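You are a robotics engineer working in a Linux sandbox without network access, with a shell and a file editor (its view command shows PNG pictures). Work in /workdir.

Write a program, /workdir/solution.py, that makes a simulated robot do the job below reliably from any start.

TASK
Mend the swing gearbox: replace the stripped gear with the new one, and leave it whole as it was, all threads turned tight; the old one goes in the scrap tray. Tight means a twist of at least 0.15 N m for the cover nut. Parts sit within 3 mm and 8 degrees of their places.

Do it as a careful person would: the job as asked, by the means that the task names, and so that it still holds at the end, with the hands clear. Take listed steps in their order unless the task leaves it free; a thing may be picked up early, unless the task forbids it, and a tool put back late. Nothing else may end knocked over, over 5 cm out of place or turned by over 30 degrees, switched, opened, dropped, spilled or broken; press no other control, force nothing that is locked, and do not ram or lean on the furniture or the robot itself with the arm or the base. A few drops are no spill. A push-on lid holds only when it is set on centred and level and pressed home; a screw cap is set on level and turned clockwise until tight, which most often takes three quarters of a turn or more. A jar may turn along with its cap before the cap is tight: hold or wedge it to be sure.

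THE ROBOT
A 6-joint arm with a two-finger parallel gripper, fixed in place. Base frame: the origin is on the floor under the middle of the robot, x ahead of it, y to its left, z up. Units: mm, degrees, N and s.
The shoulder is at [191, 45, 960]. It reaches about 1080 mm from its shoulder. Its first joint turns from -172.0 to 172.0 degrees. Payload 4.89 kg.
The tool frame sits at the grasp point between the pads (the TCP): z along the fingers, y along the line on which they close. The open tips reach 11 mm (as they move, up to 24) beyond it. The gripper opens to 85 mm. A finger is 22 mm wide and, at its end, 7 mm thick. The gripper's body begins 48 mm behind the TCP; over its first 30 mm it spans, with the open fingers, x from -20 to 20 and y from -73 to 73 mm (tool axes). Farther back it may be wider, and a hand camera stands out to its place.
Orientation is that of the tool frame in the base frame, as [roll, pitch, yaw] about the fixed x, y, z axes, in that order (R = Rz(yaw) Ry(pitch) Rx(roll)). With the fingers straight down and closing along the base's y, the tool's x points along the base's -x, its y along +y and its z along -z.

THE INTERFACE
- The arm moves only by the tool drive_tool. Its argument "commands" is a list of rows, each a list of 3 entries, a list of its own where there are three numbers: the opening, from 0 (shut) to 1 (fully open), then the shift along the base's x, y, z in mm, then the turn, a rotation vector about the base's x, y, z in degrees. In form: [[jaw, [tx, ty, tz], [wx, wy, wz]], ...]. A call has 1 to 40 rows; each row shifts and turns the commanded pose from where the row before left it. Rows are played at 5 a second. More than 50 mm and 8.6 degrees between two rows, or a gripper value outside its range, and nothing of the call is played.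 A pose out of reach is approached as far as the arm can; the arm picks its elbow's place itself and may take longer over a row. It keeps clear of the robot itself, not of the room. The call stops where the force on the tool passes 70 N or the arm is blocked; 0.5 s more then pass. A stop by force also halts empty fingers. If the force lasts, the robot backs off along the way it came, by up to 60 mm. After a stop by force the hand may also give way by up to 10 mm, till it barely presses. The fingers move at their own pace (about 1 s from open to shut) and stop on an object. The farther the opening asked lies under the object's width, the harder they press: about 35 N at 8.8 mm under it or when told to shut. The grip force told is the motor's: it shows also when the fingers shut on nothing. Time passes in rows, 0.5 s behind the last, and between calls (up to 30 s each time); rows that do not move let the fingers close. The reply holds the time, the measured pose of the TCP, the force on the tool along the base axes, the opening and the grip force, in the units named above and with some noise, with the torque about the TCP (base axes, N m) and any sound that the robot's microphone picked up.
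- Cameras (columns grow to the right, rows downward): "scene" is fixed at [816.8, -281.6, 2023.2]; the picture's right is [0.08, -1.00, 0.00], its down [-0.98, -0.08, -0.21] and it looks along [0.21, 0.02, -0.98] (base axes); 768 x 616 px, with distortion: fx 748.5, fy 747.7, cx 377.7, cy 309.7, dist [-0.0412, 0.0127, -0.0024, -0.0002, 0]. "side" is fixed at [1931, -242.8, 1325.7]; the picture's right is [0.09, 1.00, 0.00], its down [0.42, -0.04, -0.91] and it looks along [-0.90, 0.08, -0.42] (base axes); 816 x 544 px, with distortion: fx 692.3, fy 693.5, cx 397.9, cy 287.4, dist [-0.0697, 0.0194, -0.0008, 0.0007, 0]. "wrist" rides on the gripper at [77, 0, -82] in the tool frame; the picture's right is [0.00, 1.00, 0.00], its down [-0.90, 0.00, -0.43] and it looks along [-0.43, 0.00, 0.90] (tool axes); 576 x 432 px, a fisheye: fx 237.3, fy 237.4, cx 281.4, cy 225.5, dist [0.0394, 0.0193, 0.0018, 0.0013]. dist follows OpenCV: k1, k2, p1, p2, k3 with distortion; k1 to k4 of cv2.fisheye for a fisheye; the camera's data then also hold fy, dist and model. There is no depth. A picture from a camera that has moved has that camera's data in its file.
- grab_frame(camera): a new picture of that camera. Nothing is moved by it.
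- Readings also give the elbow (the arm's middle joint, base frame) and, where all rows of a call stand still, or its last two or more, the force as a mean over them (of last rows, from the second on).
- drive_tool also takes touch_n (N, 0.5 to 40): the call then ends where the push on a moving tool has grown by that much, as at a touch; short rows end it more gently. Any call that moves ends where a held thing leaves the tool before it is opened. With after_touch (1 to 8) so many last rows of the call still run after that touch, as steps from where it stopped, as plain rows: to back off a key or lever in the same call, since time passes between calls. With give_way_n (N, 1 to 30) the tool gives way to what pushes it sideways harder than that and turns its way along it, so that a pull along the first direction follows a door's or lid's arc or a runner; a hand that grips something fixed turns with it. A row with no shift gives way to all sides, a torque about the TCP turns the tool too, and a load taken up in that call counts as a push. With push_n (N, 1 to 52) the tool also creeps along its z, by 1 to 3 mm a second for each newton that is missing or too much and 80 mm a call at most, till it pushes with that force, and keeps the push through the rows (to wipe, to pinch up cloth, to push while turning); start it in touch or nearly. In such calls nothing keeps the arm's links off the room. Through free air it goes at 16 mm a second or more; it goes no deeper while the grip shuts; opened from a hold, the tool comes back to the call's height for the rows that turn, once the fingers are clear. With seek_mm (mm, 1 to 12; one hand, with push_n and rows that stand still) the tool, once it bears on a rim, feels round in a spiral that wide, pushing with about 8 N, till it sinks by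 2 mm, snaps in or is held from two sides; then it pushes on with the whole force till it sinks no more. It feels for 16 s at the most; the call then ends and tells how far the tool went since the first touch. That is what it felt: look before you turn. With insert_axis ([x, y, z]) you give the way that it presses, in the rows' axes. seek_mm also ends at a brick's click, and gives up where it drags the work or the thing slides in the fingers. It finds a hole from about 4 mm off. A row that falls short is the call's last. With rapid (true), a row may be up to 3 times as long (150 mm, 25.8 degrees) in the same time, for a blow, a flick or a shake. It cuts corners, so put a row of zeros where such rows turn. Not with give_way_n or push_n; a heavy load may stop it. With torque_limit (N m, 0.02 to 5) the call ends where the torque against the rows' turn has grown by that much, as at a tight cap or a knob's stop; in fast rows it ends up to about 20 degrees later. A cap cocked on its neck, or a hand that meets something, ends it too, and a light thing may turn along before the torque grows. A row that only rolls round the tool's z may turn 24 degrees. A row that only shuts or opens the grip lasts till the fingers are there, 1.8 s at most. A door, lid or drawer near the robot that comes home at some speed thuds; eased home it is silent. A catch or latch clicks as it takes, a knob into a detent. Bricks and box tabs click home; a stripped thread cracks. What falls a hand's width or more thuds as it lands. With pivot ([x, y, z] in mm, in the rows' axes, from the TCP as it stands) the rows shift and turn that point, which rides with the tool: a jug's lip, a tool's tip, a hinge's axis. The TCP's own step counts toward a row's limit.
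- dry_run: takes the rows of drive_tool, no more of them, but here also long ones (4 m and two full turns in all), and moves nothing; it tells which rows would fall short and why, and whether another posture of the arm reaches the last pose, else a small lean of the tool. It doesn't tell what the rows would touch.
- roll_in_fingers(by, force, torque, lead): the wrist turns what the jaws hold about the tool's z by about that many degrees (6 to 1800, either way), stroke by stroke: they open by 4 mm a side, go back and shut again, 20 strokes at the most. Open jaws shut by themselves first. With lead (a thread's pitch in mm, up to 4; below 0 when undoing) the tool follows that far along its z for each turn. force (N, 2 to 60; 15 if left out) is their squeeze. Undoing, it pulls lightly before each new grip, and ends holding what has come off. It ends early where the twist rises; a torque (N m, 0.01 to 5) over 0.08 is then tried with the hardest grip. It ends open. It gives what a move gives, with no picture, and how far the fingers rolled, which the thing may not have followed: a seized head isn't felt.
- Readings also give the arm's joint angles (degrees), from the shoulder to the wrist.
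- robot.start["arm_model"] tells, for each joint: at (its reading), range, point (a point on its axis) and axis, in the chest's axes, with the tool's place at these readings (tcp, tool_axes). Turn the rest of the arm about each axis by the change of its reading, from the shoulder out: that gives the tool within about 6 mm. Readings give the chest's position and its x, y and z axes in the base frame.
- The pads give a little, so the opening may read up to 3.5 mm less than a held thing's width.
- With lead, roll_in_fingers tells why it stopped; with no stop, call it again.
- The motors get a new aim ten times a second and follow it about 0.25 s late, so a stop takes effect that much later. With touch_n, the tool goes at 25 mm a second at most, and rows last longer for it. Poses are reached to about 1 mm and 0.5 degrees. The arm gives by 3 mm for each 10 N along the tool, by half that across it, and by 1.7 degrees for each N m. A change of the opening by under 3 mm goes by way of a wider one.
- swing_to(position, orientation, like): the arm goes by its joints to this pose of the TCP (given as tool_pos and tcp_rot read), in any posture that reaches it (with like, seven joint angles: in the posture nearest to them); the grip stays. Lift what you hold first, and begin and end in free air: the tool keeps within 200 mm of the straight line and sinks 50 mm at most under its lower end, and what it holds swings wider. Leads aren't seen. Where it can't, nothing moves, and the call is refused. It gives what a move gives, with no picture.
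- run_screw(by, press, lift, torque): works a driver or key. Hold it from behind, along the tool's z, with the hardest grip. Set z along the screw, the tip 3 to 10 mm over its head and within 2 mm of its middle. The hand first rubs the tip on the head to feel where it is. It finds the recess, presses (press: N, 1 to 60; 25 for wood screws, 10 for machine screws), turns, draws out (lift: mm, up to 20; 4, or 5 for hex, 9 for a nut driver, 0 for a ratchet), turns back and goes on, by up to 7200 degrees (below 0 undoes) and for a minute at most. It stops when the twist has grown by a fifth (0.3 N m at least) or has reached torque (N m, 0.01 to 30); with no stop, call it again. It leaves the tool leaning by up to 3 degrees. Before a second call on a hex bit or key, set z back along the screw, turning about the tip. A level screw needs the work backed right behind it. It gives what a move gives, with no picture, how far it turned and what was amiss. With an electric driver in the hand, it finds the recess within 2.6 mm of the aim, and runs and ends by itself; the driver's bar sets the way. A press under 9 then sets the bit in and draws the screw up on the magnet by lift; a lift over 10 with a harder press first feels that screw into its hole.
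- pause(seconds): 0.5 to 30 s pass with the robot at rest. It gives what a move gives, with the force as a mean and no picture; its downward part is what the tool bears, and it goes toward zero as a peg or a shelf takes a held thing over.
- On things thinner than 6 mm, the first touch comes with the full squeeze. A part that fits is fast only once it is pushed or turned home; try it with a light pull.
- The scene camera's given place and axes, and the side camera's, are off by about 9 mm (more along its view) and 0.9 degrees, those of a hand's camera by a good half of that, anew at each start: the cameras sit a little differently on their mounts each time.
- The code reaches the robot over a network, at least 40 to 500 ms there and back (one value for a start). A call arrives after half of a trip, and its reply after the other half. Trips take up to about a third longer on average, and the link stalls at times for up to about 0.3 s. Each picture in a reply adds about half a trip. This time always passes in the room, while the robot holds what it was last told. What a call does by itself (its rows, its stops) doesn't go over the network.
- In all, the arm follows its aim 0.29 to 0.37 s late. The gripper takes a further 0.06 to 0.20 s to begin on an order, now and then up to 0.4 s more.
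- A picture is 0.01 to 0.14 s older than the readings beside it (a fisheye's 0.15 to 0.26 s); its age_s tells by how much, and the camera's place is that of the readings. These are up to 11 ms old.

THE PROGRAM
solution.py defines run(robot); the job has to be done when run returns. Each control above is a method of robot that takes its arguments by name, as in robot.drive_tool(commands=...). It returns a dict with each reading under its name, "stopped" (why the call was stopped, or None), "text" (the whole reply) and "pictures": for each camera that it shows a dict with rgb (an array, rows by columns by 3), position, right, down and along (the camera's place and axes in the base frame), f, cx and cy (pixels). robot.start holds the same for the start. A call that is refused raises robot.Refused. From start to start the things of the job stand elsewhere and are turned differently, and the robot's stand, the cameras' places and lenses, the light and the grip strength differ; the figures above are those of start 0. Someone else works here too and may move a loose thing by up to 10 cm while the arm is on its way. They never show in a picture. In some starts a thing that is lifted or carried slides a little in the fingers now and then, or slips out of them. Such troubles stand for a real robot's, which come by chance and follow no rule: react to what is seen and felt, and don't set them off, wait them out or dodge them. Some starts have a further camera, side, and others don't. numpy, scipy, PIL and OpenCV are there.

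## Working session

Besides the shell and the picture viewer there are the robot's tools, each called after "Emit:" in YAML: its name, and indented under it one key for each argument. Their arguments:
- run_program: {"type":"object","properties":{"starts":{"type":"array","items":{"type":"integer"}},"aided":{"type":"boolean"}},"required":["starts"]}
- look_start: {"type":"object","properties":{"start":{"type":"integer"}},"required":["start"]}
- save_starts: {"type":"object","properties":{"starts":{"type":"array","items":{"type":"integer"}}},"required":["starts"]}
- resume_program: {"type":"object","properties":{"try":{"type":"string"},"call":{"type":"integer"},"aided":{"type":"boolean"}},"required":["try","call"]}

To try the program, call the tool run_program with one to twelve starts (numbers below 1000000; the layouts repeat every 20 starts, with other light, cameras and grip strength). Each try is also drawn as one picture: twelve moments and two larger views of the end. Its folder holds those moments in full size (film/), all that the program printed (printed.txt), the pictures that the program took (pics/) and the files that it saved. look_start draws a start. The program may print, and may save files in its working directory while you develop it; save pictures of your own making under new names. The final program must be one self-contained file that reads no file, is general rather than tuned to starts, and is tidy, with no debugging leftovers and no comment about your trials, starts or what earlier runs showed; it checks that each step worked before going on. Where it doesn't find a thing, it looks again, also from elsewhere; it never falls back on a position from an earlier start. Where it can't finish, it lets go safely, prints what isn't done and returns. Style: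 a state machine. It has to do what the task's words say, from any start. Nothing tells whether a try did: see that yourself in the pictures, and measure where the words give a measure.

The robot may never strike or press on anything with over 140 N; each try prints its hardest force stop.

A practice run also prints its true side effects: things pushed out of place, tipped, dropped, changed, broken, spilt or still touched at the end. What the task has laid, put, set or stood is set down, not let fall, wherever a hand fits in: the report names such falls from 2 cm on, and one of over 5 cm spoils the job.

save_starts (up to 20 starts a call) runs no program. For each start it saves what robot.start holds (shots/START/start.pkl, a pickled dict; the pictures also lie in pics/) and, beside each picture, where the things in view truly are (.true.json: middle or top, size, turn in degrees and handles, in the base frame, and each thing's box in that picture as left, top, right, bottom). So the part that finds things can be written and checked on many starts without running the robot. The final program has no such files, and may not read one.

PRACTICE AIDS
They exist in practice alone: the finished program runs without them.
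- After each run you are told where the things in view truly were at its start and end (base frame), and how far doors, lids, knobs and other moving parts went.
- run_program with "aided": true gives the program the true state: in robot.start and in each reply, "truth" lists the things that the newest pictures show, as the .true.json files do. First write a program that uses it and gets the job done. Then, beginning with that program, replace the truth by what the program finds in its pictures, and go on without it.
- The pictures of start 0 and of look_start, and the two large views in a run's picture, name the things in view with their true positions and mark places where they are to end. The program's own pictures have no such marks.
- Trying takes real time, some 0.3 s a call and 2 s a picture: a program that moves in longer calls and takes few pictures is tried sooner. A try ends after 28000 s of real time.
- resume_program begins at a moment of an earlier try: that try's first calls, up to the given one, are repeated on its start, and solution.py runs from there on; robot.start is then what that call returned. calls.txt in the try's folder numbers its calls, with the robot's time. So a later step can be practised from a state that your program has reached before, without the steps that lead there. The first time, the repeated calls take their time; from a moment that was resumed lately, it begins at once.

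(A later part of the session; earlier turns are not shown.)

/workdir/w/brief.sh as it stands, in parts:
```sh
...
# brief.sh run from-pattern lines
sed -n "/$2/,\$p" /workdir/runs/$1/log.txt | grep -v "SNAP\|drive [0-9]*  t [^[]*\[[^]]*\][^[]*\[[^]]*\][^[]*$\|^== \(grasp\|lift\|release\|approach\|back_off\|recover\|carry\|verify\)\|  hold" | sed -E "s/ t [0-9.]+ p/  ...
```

```bash
cd /workdir; grep -H -iE "leant|arm (met|touch)|blocked" runs/03[89]*/log.txt | sed -E 's/ j7 \S+//; s/ t [0-9.]+//; s/ +/ /g; s/runs.//; s/.log.txt//' | cut -c1-160 | head -20; sed -n '/SNAP 39$/,/SNAP 53$/p' runs/039_start77/log.txt | grep -E "drive" | sed -E 's/ j7 \S+//; s/ t [0-9.]+//; s/ +/ /g; s/ op.*//' | cut -c1-90 | awk 'NR%2' ; cat w/restore.py | head -30; sed -n 1,16p w/t21.py
```

```text
039_start78: 180 drive 21 {'touch_n': 3} p [-105.4 152.4 48.7] h -150/65 F [-0.1, 0.3, -1.1] op 27.1 ['the wrist leant on something, up to 10 N', 'stopped in ro
039_start78: 182 drive 2 p [-105.5 152. 59.3] h -150/65 F [-0.3, -0.7, -0.4] op 27.1 ['the wrist leant on something, up to 12 N']
 129 drive 10 p [ 28.5 197.2 144.7] h 135/0 F [0.2, -0.5, 0.4]
 132 drive 4 p [ 12.4 196.9 59.8] h -120/0 F [-0.4, 0.7, -0.1]
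 135 drive 16 p [ 12.8 196.9 71.4] h 150/0 F [-0.3, -0.4, -0.4]
 138 drive 2 p [ 11.6 197.1 76.1] h 150/0 F [-0.1, 0.4, 0.3]
 140 drive 4 p [ 27. 206.8 58. ] h 34/15 F [0.0, -0.4, 0.0]
 143 drive 7 {'touch_n': 6} p [ 20. 201.7 27.5] h 33/15 F [-0.2, 0.2, -0.8]
 145 drive 5 {'touch_n': 30} p [ 19.8 201.5 37.3] h 33/15 F [0.4, 0.4, -0.2]
 148 drive 2 p [ 19.7 201.6 73.4] h 33/15 F [0.0, 1.2, 0.1]
 150 drive 6 p [-52.9 147.2 74.1] h -135/65 F [1.5, 0.6, 0.6]
 153 drive 22 {'touch_n': 3} p [-52.1 147.6 46.2] h -135/65 F [-0.1, 0.2, -0.8]
 156 drive 5 p [-54.4 148.2 133.5] h -135/65 F [-0.4, -1.1, 0.0]
 158 drive 7 p [-59. -83.6 60.3] h 45/65 F [1.1, -0.7, 0.4]
 162 drive 1 p [-59.1 -83.8 25.7] h 45/65 F [-0.1, -0.6, 0.3]
 164 drive 2 p [ -79.3 -103.5 46. ] h 45/65 F [-0.4, 0.6, -0.7]
 167 drive 10 p [-32.7 -72.4 145.7] h -135/0 F [0.0, 0.4, -0.2]
 171 drive 2 p [-48.7 -73.6 80.7] h 90/0 F [-0.5, 0.4, 0.4]
 173 drive 4 p [-49.2 -74. 62.1] h -120/0 F [0.4, -0.1, 0.1]
 176 drive 13 p [ 69.4 -0. 135.4] h -180/0 F [1.2, -0.1, -0.7]

import glob as _gl, os as _os
def _restore(job,R,src,call=10**6):
    """Rebuilds what the job knew in the earlier try."""
    st=int(_os.path.basename(R.f.name and _os.getcwd()).split('start')[-1]) if isinstance(src,str) and len(src)==3 else None
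    d=f'/workdir/runs/{src}_start{st}' if st is not None else f'/workdir/runs/{src}'
    snaps=sorted(_gl.glob(d+'/snap_*survey.pkl'))
    last=[int(l.split()[-1]) for l in open(d+'/log.txt') if 'SNAP' in l and int(l.split()[0])<=call+1][-1]
    s=_pk.load(open(_gl.glob(d+f'/snap_{max(last,len(snaps)+2):03d}_*.pkl')[0],'rb'))
    job.arm.mount=s['mount']; w=job.work=Workplace(job.arm,s['G']); by={q.name:q for q in _TN}
    S=[_pk.load(open(f,'rb')) for f in snaps[-8:]]; V=[View(x['pic'],s['mount'],[(hand_shape(x['opening']),x['tool'])]) for x in S]
    s0=_pk.load(open(_gl.glob(d+f'/snap_{len(snaps)+2:03d}_*.pkl')[0],'rb'))
    w.places={by[n]:q for n,q in s0['places'].items()}; w.bench=Bench(V,s['G'][:3,3],w.things())
    w.places={by[n]:q for n,q in s['places'].items()}; job.hold=s['hold']; R.truth.update({k:v for k,v in s['truth'].items() if k not in R.truth})
    return s,by
# offline rescue planning on the recorded drops
from ds import *
class Rb: pass
by={q.name:q for q in TN}
def workplace(run):
    st=int(run.split('start')[1]); r=Rb(); r.start=load(f'/workdir/shots/{st%20}/start.pkl')
    src=run if glob.glob(f'/workdir/runs/{run}/snap_*survey.pkl') else f'017_start{st}'
    snaps=sorted(glob.glob(f'/workdir/runs/{src}/snap_*survey.pkl')); s=load(glob.glob(f'/workdir/runs/{src}/snap_{len(snaps)+2:03d}_*.pkl')[0])
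    w=Workplace(Arm(r),s['G']); V=[View(x['pic'],s['mount'],[(hand_shape(x['opening']),x['tool'])]) for x in map(load,snaps[-8:])]
    w.places={by[n]:q for n,q in s['places'].items()}; w.bench=Bench(V,s['G'][:3,3],w.things()); w.views=V; return w
def G(w,p): return apply(inverse(w.gearbox),p).round(0)
def lean(t): return tilt_of(t@turn(x=180))
if __name__=='__main__':
    W={}
    for n,name,P,places in load('dropfits.pkl'):
        if n not in W: W[n]=workplace(n)
```

```bash
cd /workdir; wc -l src/*.py; cat src/a_geometry.py src/b_parts.py
```

```text
  215 src/a_geometry.py
  132 src/b_parts.py
  292 src/c_vision.py
  440 src/d_bench.py
  437 src/f_job.py
 1516 total
"""Mends the swing gearbox: takes it apart, swaps the stripped gear and rebuilds it.

Units are mm, degrees and N. A pose is a 4 x 4 matrix in the base frame. A part's own frame
lies in the middle of its foot, z up. The gearbox's frame lies on the bench under the knob,
with x towards the cover nut.
"""
import contextlib
import functools
import itertools
from dataclasses import dataclass

import cv2
import numpy as np
from scipy.optimize import least_squares
from scipy.spatial.transform import Rotation

UP = np.array([0.0, 0.0, 1.0])
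CAMERA = 77, 0, -82             # the hand camera's place in the tool frame


# ---------------------------------------------------------------- geometry

def shift(x=0.0, y=0.0, z=0.0):
    pose = np.eye(4)
    pose[:3, 3] = x, y, z
    return pose


def turn(x=0.0, y=0.0, z=0.0):
    """The pose turned by this rotation vector."""
    pose = np.eye(4)
    pose[:3, :3] = cv2.Rodrigues(np.radians([x, y, z]))[0]
    return pose


def turn_of(pose):
    return Rotation.from_matrix(pose[:3, :3]).as_rotvec(degrees=True)


def inverse(pose):
    return np.linalg.inv(pose)


def apply(pose, points):
    return np.asarray(points, float) @ pose[:3, :3].T + pose[:3, 3]


def at(pose, position):
    """The same attitude at another position."""
    pose = pose.copy()
    pose[:3, 3] = position
    return pose


def raised(pose, by):
    return shift(z=by) @ pose


def backed(tool, by):
    return tool @ shift(z=-by)


def pointing_down(heading, lean=0, roll=0):
    """The tool's attitude with its camera towards the heading. Leaning below zero lowers the camera."""
    return turn(z=heading) @ turn(x=180) @ turn(y=lean) @ turn(x=roll)


def heading_of(tool):
    return np.degrees(np.arctan2(tool[1, 1], tool[0, 1])) + 90


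def wrap(angle):
    return (angle + 180) % 360 - 180


def yaw_of(pose):
    return np.degrees(np.arctan2(pose[1, 0], pose[0, 0]))


def tilt_of(pose):
    return np.degrees(np.arccos(np.clip(pose[2, 2], -1, 1)))


def angle_between(a, b):
    return np.linalg.norm(turn_of(a @ inverse(b)))


def unit(vectors):
    return vectors / (np.linalg.norm(vectors, axis=-1, keepdims=True) + 1e-12)


def grid(*axes):
    return np.stack(np.meshgrid(*axes, indexing='ij'), -1).reshape(-1, len(axes)).astype(float)


def span(half, step):
    return np.arange(-(half // step), half // step + 1) * float(step)


def apart(a, b):
    """The level distance between two poses."""
    return np.linalg.norm(a[:2, 3] - b[:2, 3])


def first_of(items):
    return items[0]


class Shape:
    """A solid of drums (radius, bottom, top) on its z axis and of boxes (low corner, high
    corner), with the mouths of its holes (x, radius, z, facing up 1 or down -1)."""

    def __init__(self, drums=(), boxes=(), holes=(), spacing=1.5):
        self.drums, self.holes = drums, holes
        self.boxes = [np.array(box, float) for box in boxes]
        self.spacing = spacing
        lines = [self.ring(0, r, z) for r, *ends in drums for z in ends]
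        for box in self.boxes:
            corners = grid(*box.T)
            lines += [self.line(a, b) for a, b in itertools.combinations(corners, 2)
                      if np.count_nonzero(a - b) == 1]
        self.wire = np.vstack(lines)
        self.dots = self.wire[::max(1, int(7 / spacing)), :3]
        low, high = self.wire[:, :3].min(0), self.wire[:, :3].max(0)
        self.middle = (low + high) / 2
        self.radius = np.linalg.norm(self.wire[:, :3] - self.middle, axis=1).max()
        self.height = high[2]

    def ring(self, x, radius, z):
        a = np.linspace(0, 2 * np.pi, max(16, int(6.3 * radius / self.spacing)), endpoint=False)
        return np.c_[x + radius * np.cos(a), radius * np.sin(a), 0 * a + z, -np.sin(a), np.cos(a), 0 * a]

    def line(self, a, b):
        count = max(1, int(np.linalg.norm(b - a) / self.spacing))
        points = a + (np.arange(count)[:, None] + 0.5) / count * (b - a)
        return np.c_[points, np.tile(unit(b - a), (count, 1))]

    def hides(self, pose, points, eye):
        """Which of the points the solid covers or holds, seen from the eye."""
        local = inverse(pose)
        points = apply(local, points)
        way = apply(local, eye) - points + 1e-7
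        hidden = np.zeros(len(points), bool)
        for low, high in self.boxes:
            a, b = (low + 0.15 - points) / way, (high - 0.15 - points) / way
            hidden |= np.minimum(a, b).max(1).clip(0) < np.maximum(a, b).min(1).clip(max=1)
        level = (way[:, :2] ** 2).sum(1)
        nearest = -(way * points)[:, :2].sum(1) / level
        for radius, bottom, top in self.drums:
            inside = ((points[:, :2] ** 2).sum(1) - (radius - 0.1) ** 2) / level
            chord = np.sqrt((nearest ** 2 - inside).clip(0))
            a, b = (bottom + 0.05 - points[:, 2]) / way[:, 2], (top - 0.05 - points[:, 2]) / way[:, 2]
            hidden |= (np.maximum(np.minimum(a, b), nearest - chord).clip(0)
                       < np.minimum(np.maximum(a, b), nearest + chord).clip(max=1))
        return hidden

    def distance(self, pose, points):
        """How far each point lies outside the solid, below zero within it."""
        points = apply(inverse(pose), points)
        beyond = [np.maximum(low - points, points - high) for low, high in self.boxes]
        beyond += [np.stack([np.hypot(points[..., 0], points[..., 1]) - radius,
                             np.maximum(bottom - points[..., 2], points[..., 2] - top)], -1)
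                   for radius, bottom, top in self.drums]
        return np.min([np.linalg.norm(b.clip(0), axis=-1) + b.max(-1).clip(max=0) for b in beyond], axis=0)

    def edges(self, pose, eye):
        """Points on the edges that the eye sees, and the edges' directions there."""
        x, y, z = apply(inverse(pose), eye)
        lines = [self.wire] + [self.ring(*hole[:3]) for hole in self.holes if (z - hole[2]) * hole[3] > 0]
        for radius, bottom, top in self.drums:
            if np.hypot(x, y) > radius:
                for a in np.arctan2(y, x) + np.array([-1, 1]) * np.arccos(radius / np.hypot(x, y)):
                    foot = radius * np.array([np.cos(a), np.sin(a), 0])
                    lines.append(self.line(foot + UP * bottom, foot + UP * top))
        lines = np.vstack(lines)
        points, ways = apply(pose, lines[:, :3]), lines[:, 3:] @ pose[:3, :3].T
        seen = ~self.hides(pose, points, eye)
        return points[seen], ways[seen]

    def face(self, pose, eye):
        """Points that the eye sees within the solid's outline."""
        middle = apply(pose, self.middle)
        along = unit(middle - eye)
        across = unit(np.cross(along, [0.6, 0.8, 0.0]))
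        steps = np.linspace(-1, 1, 15) * self.radius
        points = middle + grid(steps, steps) @ [across, np.cross(along, across)]
        return points[self.hides(pose, eye + (points - eye) * 3, eye)]


@functools.lru_cache(256)
def hand_shape(opening):
    """The fingers, their links and the gripper's body in the tool frame."""
    gap, tip = opening / 2, tip_reach(opening)
    boxes = [[(-36, -45, -150), (36, 45, -72)]]
    for x, inner, outer, back, front in [(11.5, gap, gap + 8.5, tip - 38, tip),
                                         (14, gap + 5, gap + 15, tip - 45, tip - 16),
                                         (20, gap + 1, gap + 32, tip - 62, tip - 42),
                                         (20, 0, 75, -80, tip - 62)]:
        boxes += [[(-x, inner, back), (x, outer, front)], [(-x, -outer, back), (x, -inner, front)]]
    return Shape(boxes=boxes, spacing=7)


@functools.lru_cache(256)
def hand_points(opening, width):
    """Points all over the hand and its camera in the tool frame, with its finger tips both at
    this opening and closed to this width."""
    behind = Shape([(48, -240, -150)], [[(20, -25, -110), (100, 25, -62)]], spacing=14)
    tips = [grid((-11, 0, 11), (-gap - 7.5, -gap, gap, gap + 7.5), [tip_reach(2 * gap)])
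            for gap in (opening / 2, width / 2)]
    return np.vstack([hand_shape(opening).wire[::2, :3], behind.wire[:, :3], *tips])


def tip_reach(opening):
    """How far the finger tips stand out beyond the tool point."""
    return 23.8 - 12.8 * (opening / 85) ** 2.4


# ---------------------------------------------------------------- the things of the job

@dataclass(eq=False)
class Part:
    name: str
    shape: Shape
    colour: tuple               # ranges of log(red / green), log(green / blue) and log(lightness)
    rests: tuple = (0,)         # the tilts at which it can lie on a level surface
    topple: float = 0           # let go at a tilt up to this, it still comes to stand
    seat: tuple = (0, 0)        # x and z of its foot in the gearbox's frame
    width: float = 0            # where the fingers hold it
    opening: float = 0          # of the fingers, to come and go
    tips: float = 0             # height of the finger tips over its foot
    entry: float = 0            # height over its seat from which it can meet anything
    play: float = 3             # how far over its seat it may seem when it is home
    grip_x: float = 0
    is_round: bool = True


def gear(name, colour):
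    return Part(name, Shape([(21.4, 0, 5.2), (6.8, 5.2, 28.3)], holes=[(0, 3.3, 28.3, 1), (0, 3.3, 0, -1)]),
                colour, rests=(0, 122, 180), topple=40,
                seat=(27.6, 44), width=14, opening=25, tips=13, entry=21, play=4.5)


KNOB = Part('knob', Shape([(7.7, 0, 13.5), (9.4, 13.5, 22)], holes=[(0, 4.6, 0, -1)]),
            colour=((0.5, 3), (-0.2, 0.35), (-1.8, 0)),
            rests=(0, 82, 126, 180), topple=15, seat=(0, 84), width=20, opening=40, tips=5, entry=11)
NUT = Part('cover nut', Shape([(6.8, 0, 16), (11.6, 16, 25.7)], holes=[(0, 3.2, 25.7, 1), (0, 3.2, 0, -1)]),
           colour=((0, 0.3), (0.35, 2), (-1.4, 0.3)),
           rests=(0, 74, 90, 180), topple=11, seat=(69.5, 64), width=24, opening=42, tips=16.5, entry=9)
COVER = Part('cover', Shape(boxes=[[(-25.8, -28.9, 0), (58.2, 28.9, 16.5)], [(58.2, -9.6, 0), (79.4, 9.6, 4)]],
                            holes=[(0, 5, 16.5, 1), (69.5, 3.6, 4, 1), (69.5, 3.6, 0, -1)], spacing=2),
             colour=((0.02, 0.14), (0.11, 0.3), (-0.7, 0.3)),
             rests=(0, -90, 180), topple=40, seat=(0, 60), width=58, opening=78, tips=6, entry=22,
             grip_x=20, is_round=False)
SPINDLE = Part('clutch spindle', Shape([(7, 0, 8), (13.8, 8, 14.6), (7.6, 14.6, 28.6), (4.4, 28.6, 50.2)]),
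               colour=((-0.12, 0.1), (-0.15, 0.08), (-4, -0.85)),
               rests=(0, 105), topple=12, seat=(0, 44), width=9, opening=28, tips=31.5, entry=21, play=4)
OLD_GEAR = gear('stripped gear', ((0.22, 0.9), (0.17, 1.0), (-2, -0.5)))
NEW_GEAR = gear('new gear', ((-0.06, 0.1), (-0.09, 0.07), (-0.55, 0.5)))
TRAY = Part('scrap tray', Shape(boxes=[[(-49, -39, 0), (49, 39, 21)]], spacing=3),
            colour=((-1, -0.18), (0.08, 0.5), (-2.5, -0.4)), is_round=False)


def hollow_box(low, high, floor, *more):
    """An open box with thin walls and its floor at this height, and more boxes with it."""
    (x, y, z), (x2, y2, top) = low, high
    return Shape(boxes=[[low, (x2, y2, floor)], [low, (x + 3, y2, top)], [low, (x2, y + 3, top)],
                        [(x2 - 3, y, z), high], [(x, y2 - 3, z), high], *more], spacing=7)


TRAY_FLOOR = 4
TRAY_BODY = hollow_box((-50, -40, 0), (50, 40, 22), TRAY_FLOOR)
BOARD = Shape(boxes=[[(-150, -42, 0), (103, 69, 8)]], spacing=20)
HOUSING = hollow_box((-25, -27, 8), (57, 27, 65), 44, [(57, -11, 8), (82, 11, 60)], [(66, -4, 60), (73, 4, 72)],
                     [(25, -3, 44), (31, 3, 65)], [(-25, 8, 44), (8, 21, 59)], [(86, -36, 8), (98, -24, 22)])
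MOTOR = Shape([(46, 50, 123), (5, 20, 160)], spacing=20)
FIXTURES = [(BOARD, shift()), (HOUSING, shift()), (MOTOR, shift(0, 14, 52) @ turn(y=-90))]
BENCH_GUESS = 760
NUT_STANDOFF = 5                # how much higher than home the nut stands before it is turned on
HOVER = 32                      # how far back from a grasp the open hand is clear of the part
LEAN_RANGE = -25, 65            # of the tool while it sets a part down


@dataclass
class Grip:
    """The tool's pose on a part, the part's width there and the opening to come and go with."""
    tool: np.ndarray
    width: float
    opening: float
    is_upright: bool = True     # whether the part stands as it is taken


def seat_of(part):
    return shift(part.seat[0], 0, part.seat[1])


def grasp_of(part, heading=180, lean=0):
    """The tool's usual pose in the frame of the part that it holds."""
    return shift(part.grip_x, 0, part.tips + 8) @ pointing_down(heading, lean) @ shift(z=8 - tip_reach(part.width))


def pinches_of(part, heading, lean):
    """Every way to hold the part with the tool turned so: the tool's pose in the part's frame,
    the width held, and how far the grip is from failing."""
    wire = part.shape.wire[::2, :3]
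    for radius, bottom, top in part.shape.drums or [(part.width / 2, 0, part.shape.height)]:
        wider = wire[np.abs(wire[:, 1]) > radius + 0.3]
        line = grid([part.grip_x], [0], np.arange(bottom + 0.5, top))
        for z, depth in grid(np.arange(bottom + 2, top, 2.5), (3, 5, 8)):
            grasp = shift(part.grip_x, 0, z) @ pointing_down(heading, lean) @ shift(z=depth - tip_reach(2 * radius))
            across, _, along = apply(inverse(grasp), line).T
            within = np.sort(np.minimum(11 - np.abs(across), tip_reach(2 * radius) - along))[-4]
            free = hand_shape(2 * radius).distance(grasp, wider).min(initial=9)
            if within > 2.5 and free > 1.5:
                yield grasp, 2 * radius, min(within, free + 1, 7)


def lean_to_stand(part, hold):
    """How the tool leans to set the held part down, and the tilt at which the part comes to rest:
    upright if the hand can lean that far, else on its side."""
    lean = np.degrees(np.arctan2(hold[0, 2], -hold[2, 2]))
    lean += 360 * (lean < -150)
    for rest in 0, np.copysign(part.rests[1], lean):
        tool_lean = np.clip(lean - rest, *LEAN_RANGE)
        if abs(lean - rest - tool_lean) <= part.topple:
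            break
    return tool_lean, rest


def bottom_of(part, pose):
    return apply(pose, part.shape.wire[:, :3])[:, 2].min()


def attitudes_of(part, tilts, level):
    """The part lying on a level at these tilts, turned every way that shows."""
    poses = [turn(z=yaw) @ turn(y=tilt) for tilt in tilts
             for yaw in range(0, 360, 9 if not part.is_round else 360 if tilt % 180 == 0 else 20)]
    return [raised(pose, level - bottom_of(part, pose)) for pose in poses]


def settle(part, pose, level):
    """The pose at rest on the level that is next to this pose, or None if there is none near."""
    excess = min((tilt_of(pose) - abs(rest) for rest in part.rests), key=abs)
    if abs(excess) > 9 or abs(bottom_of(part, pose) - level) > 4.5:
        return None
    middle = shift(*apply(pose, part.shape.middle))
    pose = middle @ turn(*unit(np.cross(pose[:3, 2], UP)) * excess) @ inverse(middle) @ pose
    return raised(pose, level - bottom_of(part, pose))
```

```bash
cd /workdir; cat src/c_vision.py
```

```text
# ---------------------------------------------------------------- vision

class View:
    """A picture, its camera and the things (shape, pose) known to block its sight."""

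    def __init__(self, picture, mount=np.zeros(6), blinds=()):
        self.rgb = np.ascontiguousarray(picture['rgb'], np.uint8)
        self.soft = cv2.GaussianBlur(self.rgb.astype(np.float32), (0, 0), 0.7)
        self.focal = np.array([picture['f'], picture.get('fy', picture['f'])])
        self.centre = np.array([picture['cx'], picture['cy']])
        self.fisheye = picture.get('model') == 'fisheye'
        self.lens = np.array(picture.get('dist', np.zeros(5)), float)
        left, _, right = np.linalg.svd(np.array([picture['right'], picture['down'], picture['along']]).T)
        self.stated = shift(*picture['position'])
        self.stated[:3, :3] = left @ right
        self.blinds = list(blinds)
        self.remount(mount)

    def remount(self, mount):
        """Corrects the stated camera pose by a shift and a turn in the camera's own axes."""
        self.pose = self.stated @ shift(*mount[:3]) @ turn(*mount[3:])
        self.eye = self.pose[:3, 3]

    def project(self, points):
        local = (points - self.eye) @ self.pose[:3, :3]
        k = self.lens
        if self.fisheye:
            off = np.hypot(local[..., 0], local[..., 1]) + 1e-9
            angle = np.arctan2(off, local[..., 2])
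            a = angle ** 2
            bent = local[..., :2] * (angle * (1 + a * (k[0] + a * (k[1] + a * (k[2] + a * k[3])))) / off)[..., None]
        else:
            flat = (local[..., :2] / local[..., 2:].clip(1e-3)).clip(-1.5, 1.5)
            a = (flat ** 2).sum(-1, keepdims=True)
            skew = np.array([k[3], k[2]])
            bent = flat * (1 + a * (k[0] + a * (k[1] + a * k[4])) + 2 * (flat @ skew)[..., None]) + a * skew
        return bent * self.focal + self.centre

    def sees(self, points):
        pixels = self.project(points)
        seen = ((pixels > 3) & (pixels < np.array(self.rgb.shape[1::-1]) - 4)).all(1)
        if self.fisheye:
            seen &= np.linalg.norm(pixels - self.centre, axis=1) < 1.12 * self.focal[0]
        for shape, pose in self.blinds:
            seen &= ~shape.hides(pose, points, self.eye)
        return seen

    def nearest_edges(self, pixels, normals, reach):
        """How far along each normal the clearest colour step lies, and its strength."""
        steps = span(reach + 1, 0.5)
        where = (pixels[:, None] + steps[:, None] * normals[:, None]).astype(np.float32)
        colours = cv2.remap(self.soft, where[..., 0], where[..., 1], cv2.INTER_CUBIC)
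        slope = np.linalg.norm(colours[:, 2:] - colours[:, :-2], axis=2)
        before, here, after, steps = slope[:, :-2], slope[:, 1:-1], slope[:, 2:], steps[2:-2]
        peaks = np.where((here >= before) & (here > after), np.sqrt(here) * np.exp(-0.5 * (steps / reach) ** 2), 0)
        best = np.arange(len(pixels)), peaks.argmax(1)
        bend = np.minimum(before[best] - 2 * here[best] + after[best], -1e-6)
        return steps[best[1]] + (0.25 * (before[best] - after[best]) / bend).clip(-1, 1), here[best] * (peaks[best] > 0)


class Plan:
    """A view redrawn on a level square around a centre, for matching parts against."""

    def __init__(self, view, centre, half, pitch=1.0):
        self.view, self.centre, self.pitch = view, np.array(centre, float), pitch
        self.axis = span(half, pitch)
        count = len(self.axis)
        self.points = self.centre + grid(self.axis, self.axis, [0])
        pixels = view.project(self.points).reshape(count, count, 2).astype(np.float32)
        self.rgb = cv2.remap(view.soft, pixels[..., 0], pixels[..., 1], cv2.INTER_LINEAR)
        coarse = self.points.reshape(count, count, 3)[1::3, 1::3]
        seen = view.sees(coarse.reshape(-1, 3)).reshape(coarse.shape[:2]).astype(np.uint8)
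        self.seen = cv2.resize(seen, (count, count), interpolation=cv2.INTER_NEAREST) > 0
        self.seen[[0, -1]] = self.seen[:, [0, -1]] = False
        self.hues = self.read_hues()
        self.grain = self.read_grain()
        self.matches = {}

    def read_hues(self):
        """Colour ratios and lightness, measured against the light grey of the bench."""
        sample = self.view.soft[::6, ::6].reshape(-1, 3) + 6
        greyish = sample[(sample.min(1) > 0.7 * sample.max(1)) & (sample.min(1) > 40)]
        white = np.full(3, 200.0)
        if len(greyish) > 50:
            level = greyish.sum(1)
            white = np.median(greyish[level >= np.percentile(level, 70)], axis=0)
        ratio = (self.rgb + 6) / white.astype(np.float32)
        red, green, blue = np.log(ratio).transpose(2, 0, 1)
        return np.stack([red - green, green - blue, np.log(ratio.mean(2))], -1)

    def read_grain(self):
        """The direction of the edge at each cell, its angle doubled, as a complex number."""
        smooth = cv2.GaussianBlur(np.sqrt(self.rgb + 6), (0, 0), 0.9)
        along_x, along_y = np.gradient(smooth, axis=(0, 1))
        grain = ((along_x + 1j * along_y) ** 2).sum(2)
        energy = cv2.GaussianBlur((along_x ** 2 + along_y ** 2).sum(2), (0, 0), 1.5)
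        grain = grain / (0.5 * np.abs(grain) + 0.5 * energy + 0.012) * self.seen
        return grain.astype(np.complex64)

    def match(self, part):
        """How well each cell has the part's colour, from 0 to 1."""
        if part not in self.matches:
            low, high = np.array(part.colour, np.float32).T
            hidden = np.float32(0.2) * (self.rgb > 248)     # how much brighter a blown-out channel may truly be
            beyond = np.maximum(low - self.hues - hidden, self.hues - high - hidden[..., [1, 2, 2]] * np.float32([1, 1, 0]))
            beyond = beyond.clip(0) / np.float32([0.04, 0.04, 0.2])
            self.matches[part] = np.exp(-0.5 * (beyond ** 2).sum(2)) * self.seen
        return self.matches[part]

    def flatten(self, points):
        eye = self.view.eye
        return eye[:2] + (points[..., :2] - eye[:2]) * (eye[2] - self.centre[2]) / (eye[2] - points[..., 2:])

    def cells(self, points):
        index = np.rint((self.flatten(points) - self.centre[:2] - self.axis[0]) / self.pitch).astype(np.int32)
        index = index.clip(0, len(self.axis) - 1)
        return index[..., 0], index[..., 1]

    def mean(self, values, cells, least=0.6):
        """Means over the cells in sight. Where few of them are, the mean fades."""
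        return values.sum(-1) / np.maximum(self.seen[cells].sum(-1), least * values.shape[-1] + 1e-6)

    def judge(self, part, pose, shifts=np.zeros((1, 3))):
        """For each shift of the pose, how well the part's edges and its colour show there."""
        points, ways = part.shape.edges(pose, self.view.eye)
        way = unit(self.flatten(points + 0.1 * ways) - self.flatten(points)) @ [1, 1j]
        cells = self.cells(points + shifts[:, None])
        edges = self.mean(-(self.grain[cells] * way.conj() ** 2).real, cells)
        cells = self.cells(part.shape.face(pose, self.view.eye) + shifts[:, None])
        return edges + 0.5 * np.minimum(self.mean(self.match(part)[cells], cells) / 0.7, 1) - 0.5

    def best_shift(self, part, pose, shifts):
        scores = self.judge(part, pose, shifts)
        return scores.max(), shift(*shifts[scores.argmax()]) @ pose

    def search(self, part, attitudes, half):
        """The likeliest poses of the part up to this far from the centre. An attitude is a pose
        of it whose height holds and whose place on the level is open."""
        size = int(0.8 * part.shape.radius / self.pitch) | 1
        colour = cv2.blur(self.match(part), (size, size))
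        relief = cv2.blur(np.abs(self.grain), (2 * size + 1, 2 * size + 1))
        found = []
        for attitude in attitudes:
            middle = apply(attitude, part.shape.middle)
            for x, y in grid(span(half, 36), span(half, 36)):
                tile = np.r_[self.centre[:2] + (x, y), middle[2]]
                shifts = grid(span(18, 2), span(18, 2), [0])
                cells = self.cells(tile + shifts)
                promise = np.minimum(colour[cells], 0.6) * (relief[cells] > 0.15)
                shifts = shifts[promise > min(0.5, 0.5 * part.shape.radius / 50)]
                if len(shifts):
                    found.append(self.best_shift(part, shift(*(tile - middle)) @ attitude, shifts))
        found.sort(key=first_of, reverse=True)
        return [pose for _, pose in found[:24]]


def refine(views, members, pose, leeway, axes=None, reaches=(4, 3, 2, 1.5, 1.5)):
    """Fits a pose to the edges in the views. Members (shape, place) ride on the pose. Leeway
    tells how far it may plausibly shift along and turn about the axes."""
    frame = at(np.eye(4) if axes is None else axes, pose[:3, 3])
    leeway = np.array(leeway, float)
    free = np.flatnonzero(leeway)
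    change = np.zeros(6)

    def motion(step):
        return frame @ shift(*step[:3]) @ turn(*step[3:]) @ inverse(frame)

    for reach in reaches:
        normal, target = np.diag(leeway[free] ** -2), -change[free] / leeway[free] ** 2
        now = motion(change)
        placed = [(shape, now @ pose @ place) for shape, place in members]
        nudges = [motion(change + 0.01 * np.eye(6)[k]) @ inverse(now) for k in free]
        for view in views:
            points, ways = (np.vstack(a) for a in zip(*(shape.edges(p, view.eye) for shape, p in placed)))
            seen = view.sees(points)
            for shape, p in placed:
                seen &= ~shape.hides(p, points, view.eye)
            if seen.sum() < 10:
                continue
            points, ways = points[seen], ways[seen]
            pixels = view.project(points)
            across = unit(view.project(points + 0.1 * ways) - pixels)[:, ::-1] * (1, -1)
            offset, strength = view.nearest_edges(pixels, across, reach)
            slopes = np.array([((view.project(apply(n, points)) - pixels) * across).sum(1) / 0.01 for n in nudges])
            weighted = slopes * 0.3 * np.minimum(strength / 15, 1) / (1 + (2 * offset / reach) ** 2)
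            normal, target = normal + weighted @ slopes.T, target + weighted @ offset
        change[free] += np.linalg.solve(normal, target)
    return motion(change) @ pose


def fit(plan, part, guess, leeway, axes=None):
    """The part's pose near a guess, and how well the picture bears it out."""
    pose = refine([plan.view], [(part.shape, np.eye(4))], guess, leeway, axes)
    return plan.judge(part, pose)[0], pose


def sightings(views, part, centre, half, attitudes, support):
    """Poses of the part around the centre, each with how well all views bear it out. A wide area
    is searched in the first view alone. support tells the height of what lies under a pose."""
    plans = [Plan(view, centre, half + part.shape.radius) for view in views]
    guesses = []
    for finder in plans[:1 if half > 30 else 2]:
        for guess in finder.search(part, attitudes, half):
            middle = apply(guess, part.shape.middle)
            judges = [plan for plan in plans if plan.view.sees(middle[None])[0]] or [finder]
            rises = np.arange(0, 19 if len(judges) > 1 else 1, 2)
            shifts = rises[:, None] * (finder.view.eye - middle) / (finder.view.eye - middle)[2]
            scores = np.mean([plan.judge(part, guess, shifts) for plan in judges], axis=0)
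            guesses.append((scores.max(), shift(*shifts[scores.argmax()]) @ guess, judges))
    found = []
    about = shift(*part.shape.middle)
    for _, guess, judges in sorted(guesses, key=first_of, reverse=True)[:12]:
        seeing, members = [plan.view for plan in judges], [(part.shape, inverse(about))]
        pose = refine(seeing, members, guess @ about, (3, 3, 1, 4, 4, 6), reaches=(4, 3, 3, 2, 2, 1.5)) @ inverse(about)
        level = support(part, pose)
        resting = settle(part, pose, level)
        if resting is not None:
            resting = refine(seeing, members, resting @ about, (3, 3, 0, 0, 0, 6)) @ inverse(about)
            found.append((np.mean([plan.judge(part, resting) for plan in judges]), resting))
        if bottom_of(part, pose) > level - 2:
            found.append((np.mean([plan.judge(part, pose) for plan in judges]) - 0.13, pose))
    return found


def spot_gearbox(view, centre, half, pitch):
    """The best match for the closed gearbox: a red knob on a cream cover, beside a brass nut."""
    plan = Plan(view, centre + UP * 105, half, pitch)
    red = plan.match(KNOB)
    spots = cv2.GaussianBlur(red, (0, 0), 5 / pitch) - 2 * cv2.GaussianBlur(red, (0, 0), 16 / pitch)
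    spots[spots < cv2.dilate(spots, np.ones((9, 9)))] = 0
    shifts = grid(span(4, 2), span(4, 2), [0])
    best = 0, None
    for index in np.argsort(-spots.ravel())[:8]:
        for yaw in range(0, 360, 8) if spots.flat[index] > 0.05 else ():
            pose = shift(*plan.points[index, :2], centre[2]) @ turn(z=yaw)
            scores = sum(plan.judge(part, pose @ seat_of(part), shifts) for part in (KNOB, COVER, NUT)) / 3
            if scores.max() > best[0]:
                best = scores.max(), shift(*shifts[scores.argmax()]) @ pose
    return best


def calibrate(views, centre):
    """How the hand camera sits on its mount, from details that several views share."""
    features = []
    for view in views:
        plan = Plan(view, centre, 260)
        grey = plan.rgb.mean(2).astype(np.uint8)
        keys, codes = cv2.SIFT_create(1500, contrastThreshold=0.012).detectAndCompute(
            grey, cv2.erode(plan.seen.astype(np.uint8), np.ones((15, 15))))
        small = [k for k, key in enumerate(keys) if key.size < 12]
        if len(small) > 10:
            points = centre + [(keys[k].pt[1] - 260, keys[k].pt[0] - 260, 0) for k in small]
            features.append((view, points, unit(points - view.eye) @ view.pose[:3, :3], codes[small]))
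    pairs = []
    for (one, points, rays, codes), (other, points2, rays2, codes2) in itertools.combinations(features, 2):
        if np.linalg.norm(one.eye - other.eye) > 25:
            pairs += [(one.stated, rays[a.queryIdx], other.stated, rays2[a.trainIdx])
                      for a, b in cv2.BFMatcher().knnMatch(codes, codes2, k=2)
                      if a.distance < 0.75 * b.distance and np.linalg.norm(points[a.queryIdx] - points2[a.trainIdx]) < 70]
    if len(pairs) < 100:
        return None
    cameras, rays, cameras2, rays2 = (np.array(column) for column in zip(*pairs))

    def misses(mount):
        """By how many pixels the two rays of each pair fail to meet."""
        correction = shift(*mount[:3]) @ turn(*mount[3:])
        a, b = cameras @ correction, cameras2 @ correction
        ray_a, ray_b = np.einsum('nij,nj->ni', a[:, :3, :3], rays), np.einsum('nij,nj->ni', b[:, :3, :3], rays2)
        base = (b - a)[:, :3, 3]
        plane_a, plane_b = np.cross(base, ray_a), np.cross(base, ray_b)
        return views[0].focal[0] * (plane_a * ray_b).sum(1) / np.sqrt((plane_a ** 2 + plane_b ** 2).sum(1))

    mount = np.zeros(6)
    for scale in (4, 1.2, 0.4):
        mount = least_squares(misses, mount, loss='cauchy', f_scale=scale).x
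    return mount if (np.abs(misses(mount)) < 0.6).mean() > 0.4 else None


def measure_gearbox(views, guess):
    """The gearbox's pose from all views, and how well they bear it out."""
    parts = KNOB, COVER, NUT
    plans = [Plan(view, apply(guess, (30, 0, 80)), 140) for view in views]
    pose = guess
    for half, step in ((20, 4), (4, 1.5)):
        shifts = grid(span(half, step), span(half, step), span(2 * half, step))
        scores = sum(plan.judge(part, pose @ seat_of(part), shifts) for plan in plans for part in parts)
        pose = shift(*shifts[scores.argmax()]) @ pose
    pose = refine(views, [(part.shape, seat_of(part)) for part in parts], pose, (5, 5, 5, 0, 0, 8),
                  reaches=(7, 5, 4, 3, 2, 1.5, 1.5))
    return np.mean([plan.judge(part, pose @ seat_of(part)) for plan in plans for part in parts]), pose
```

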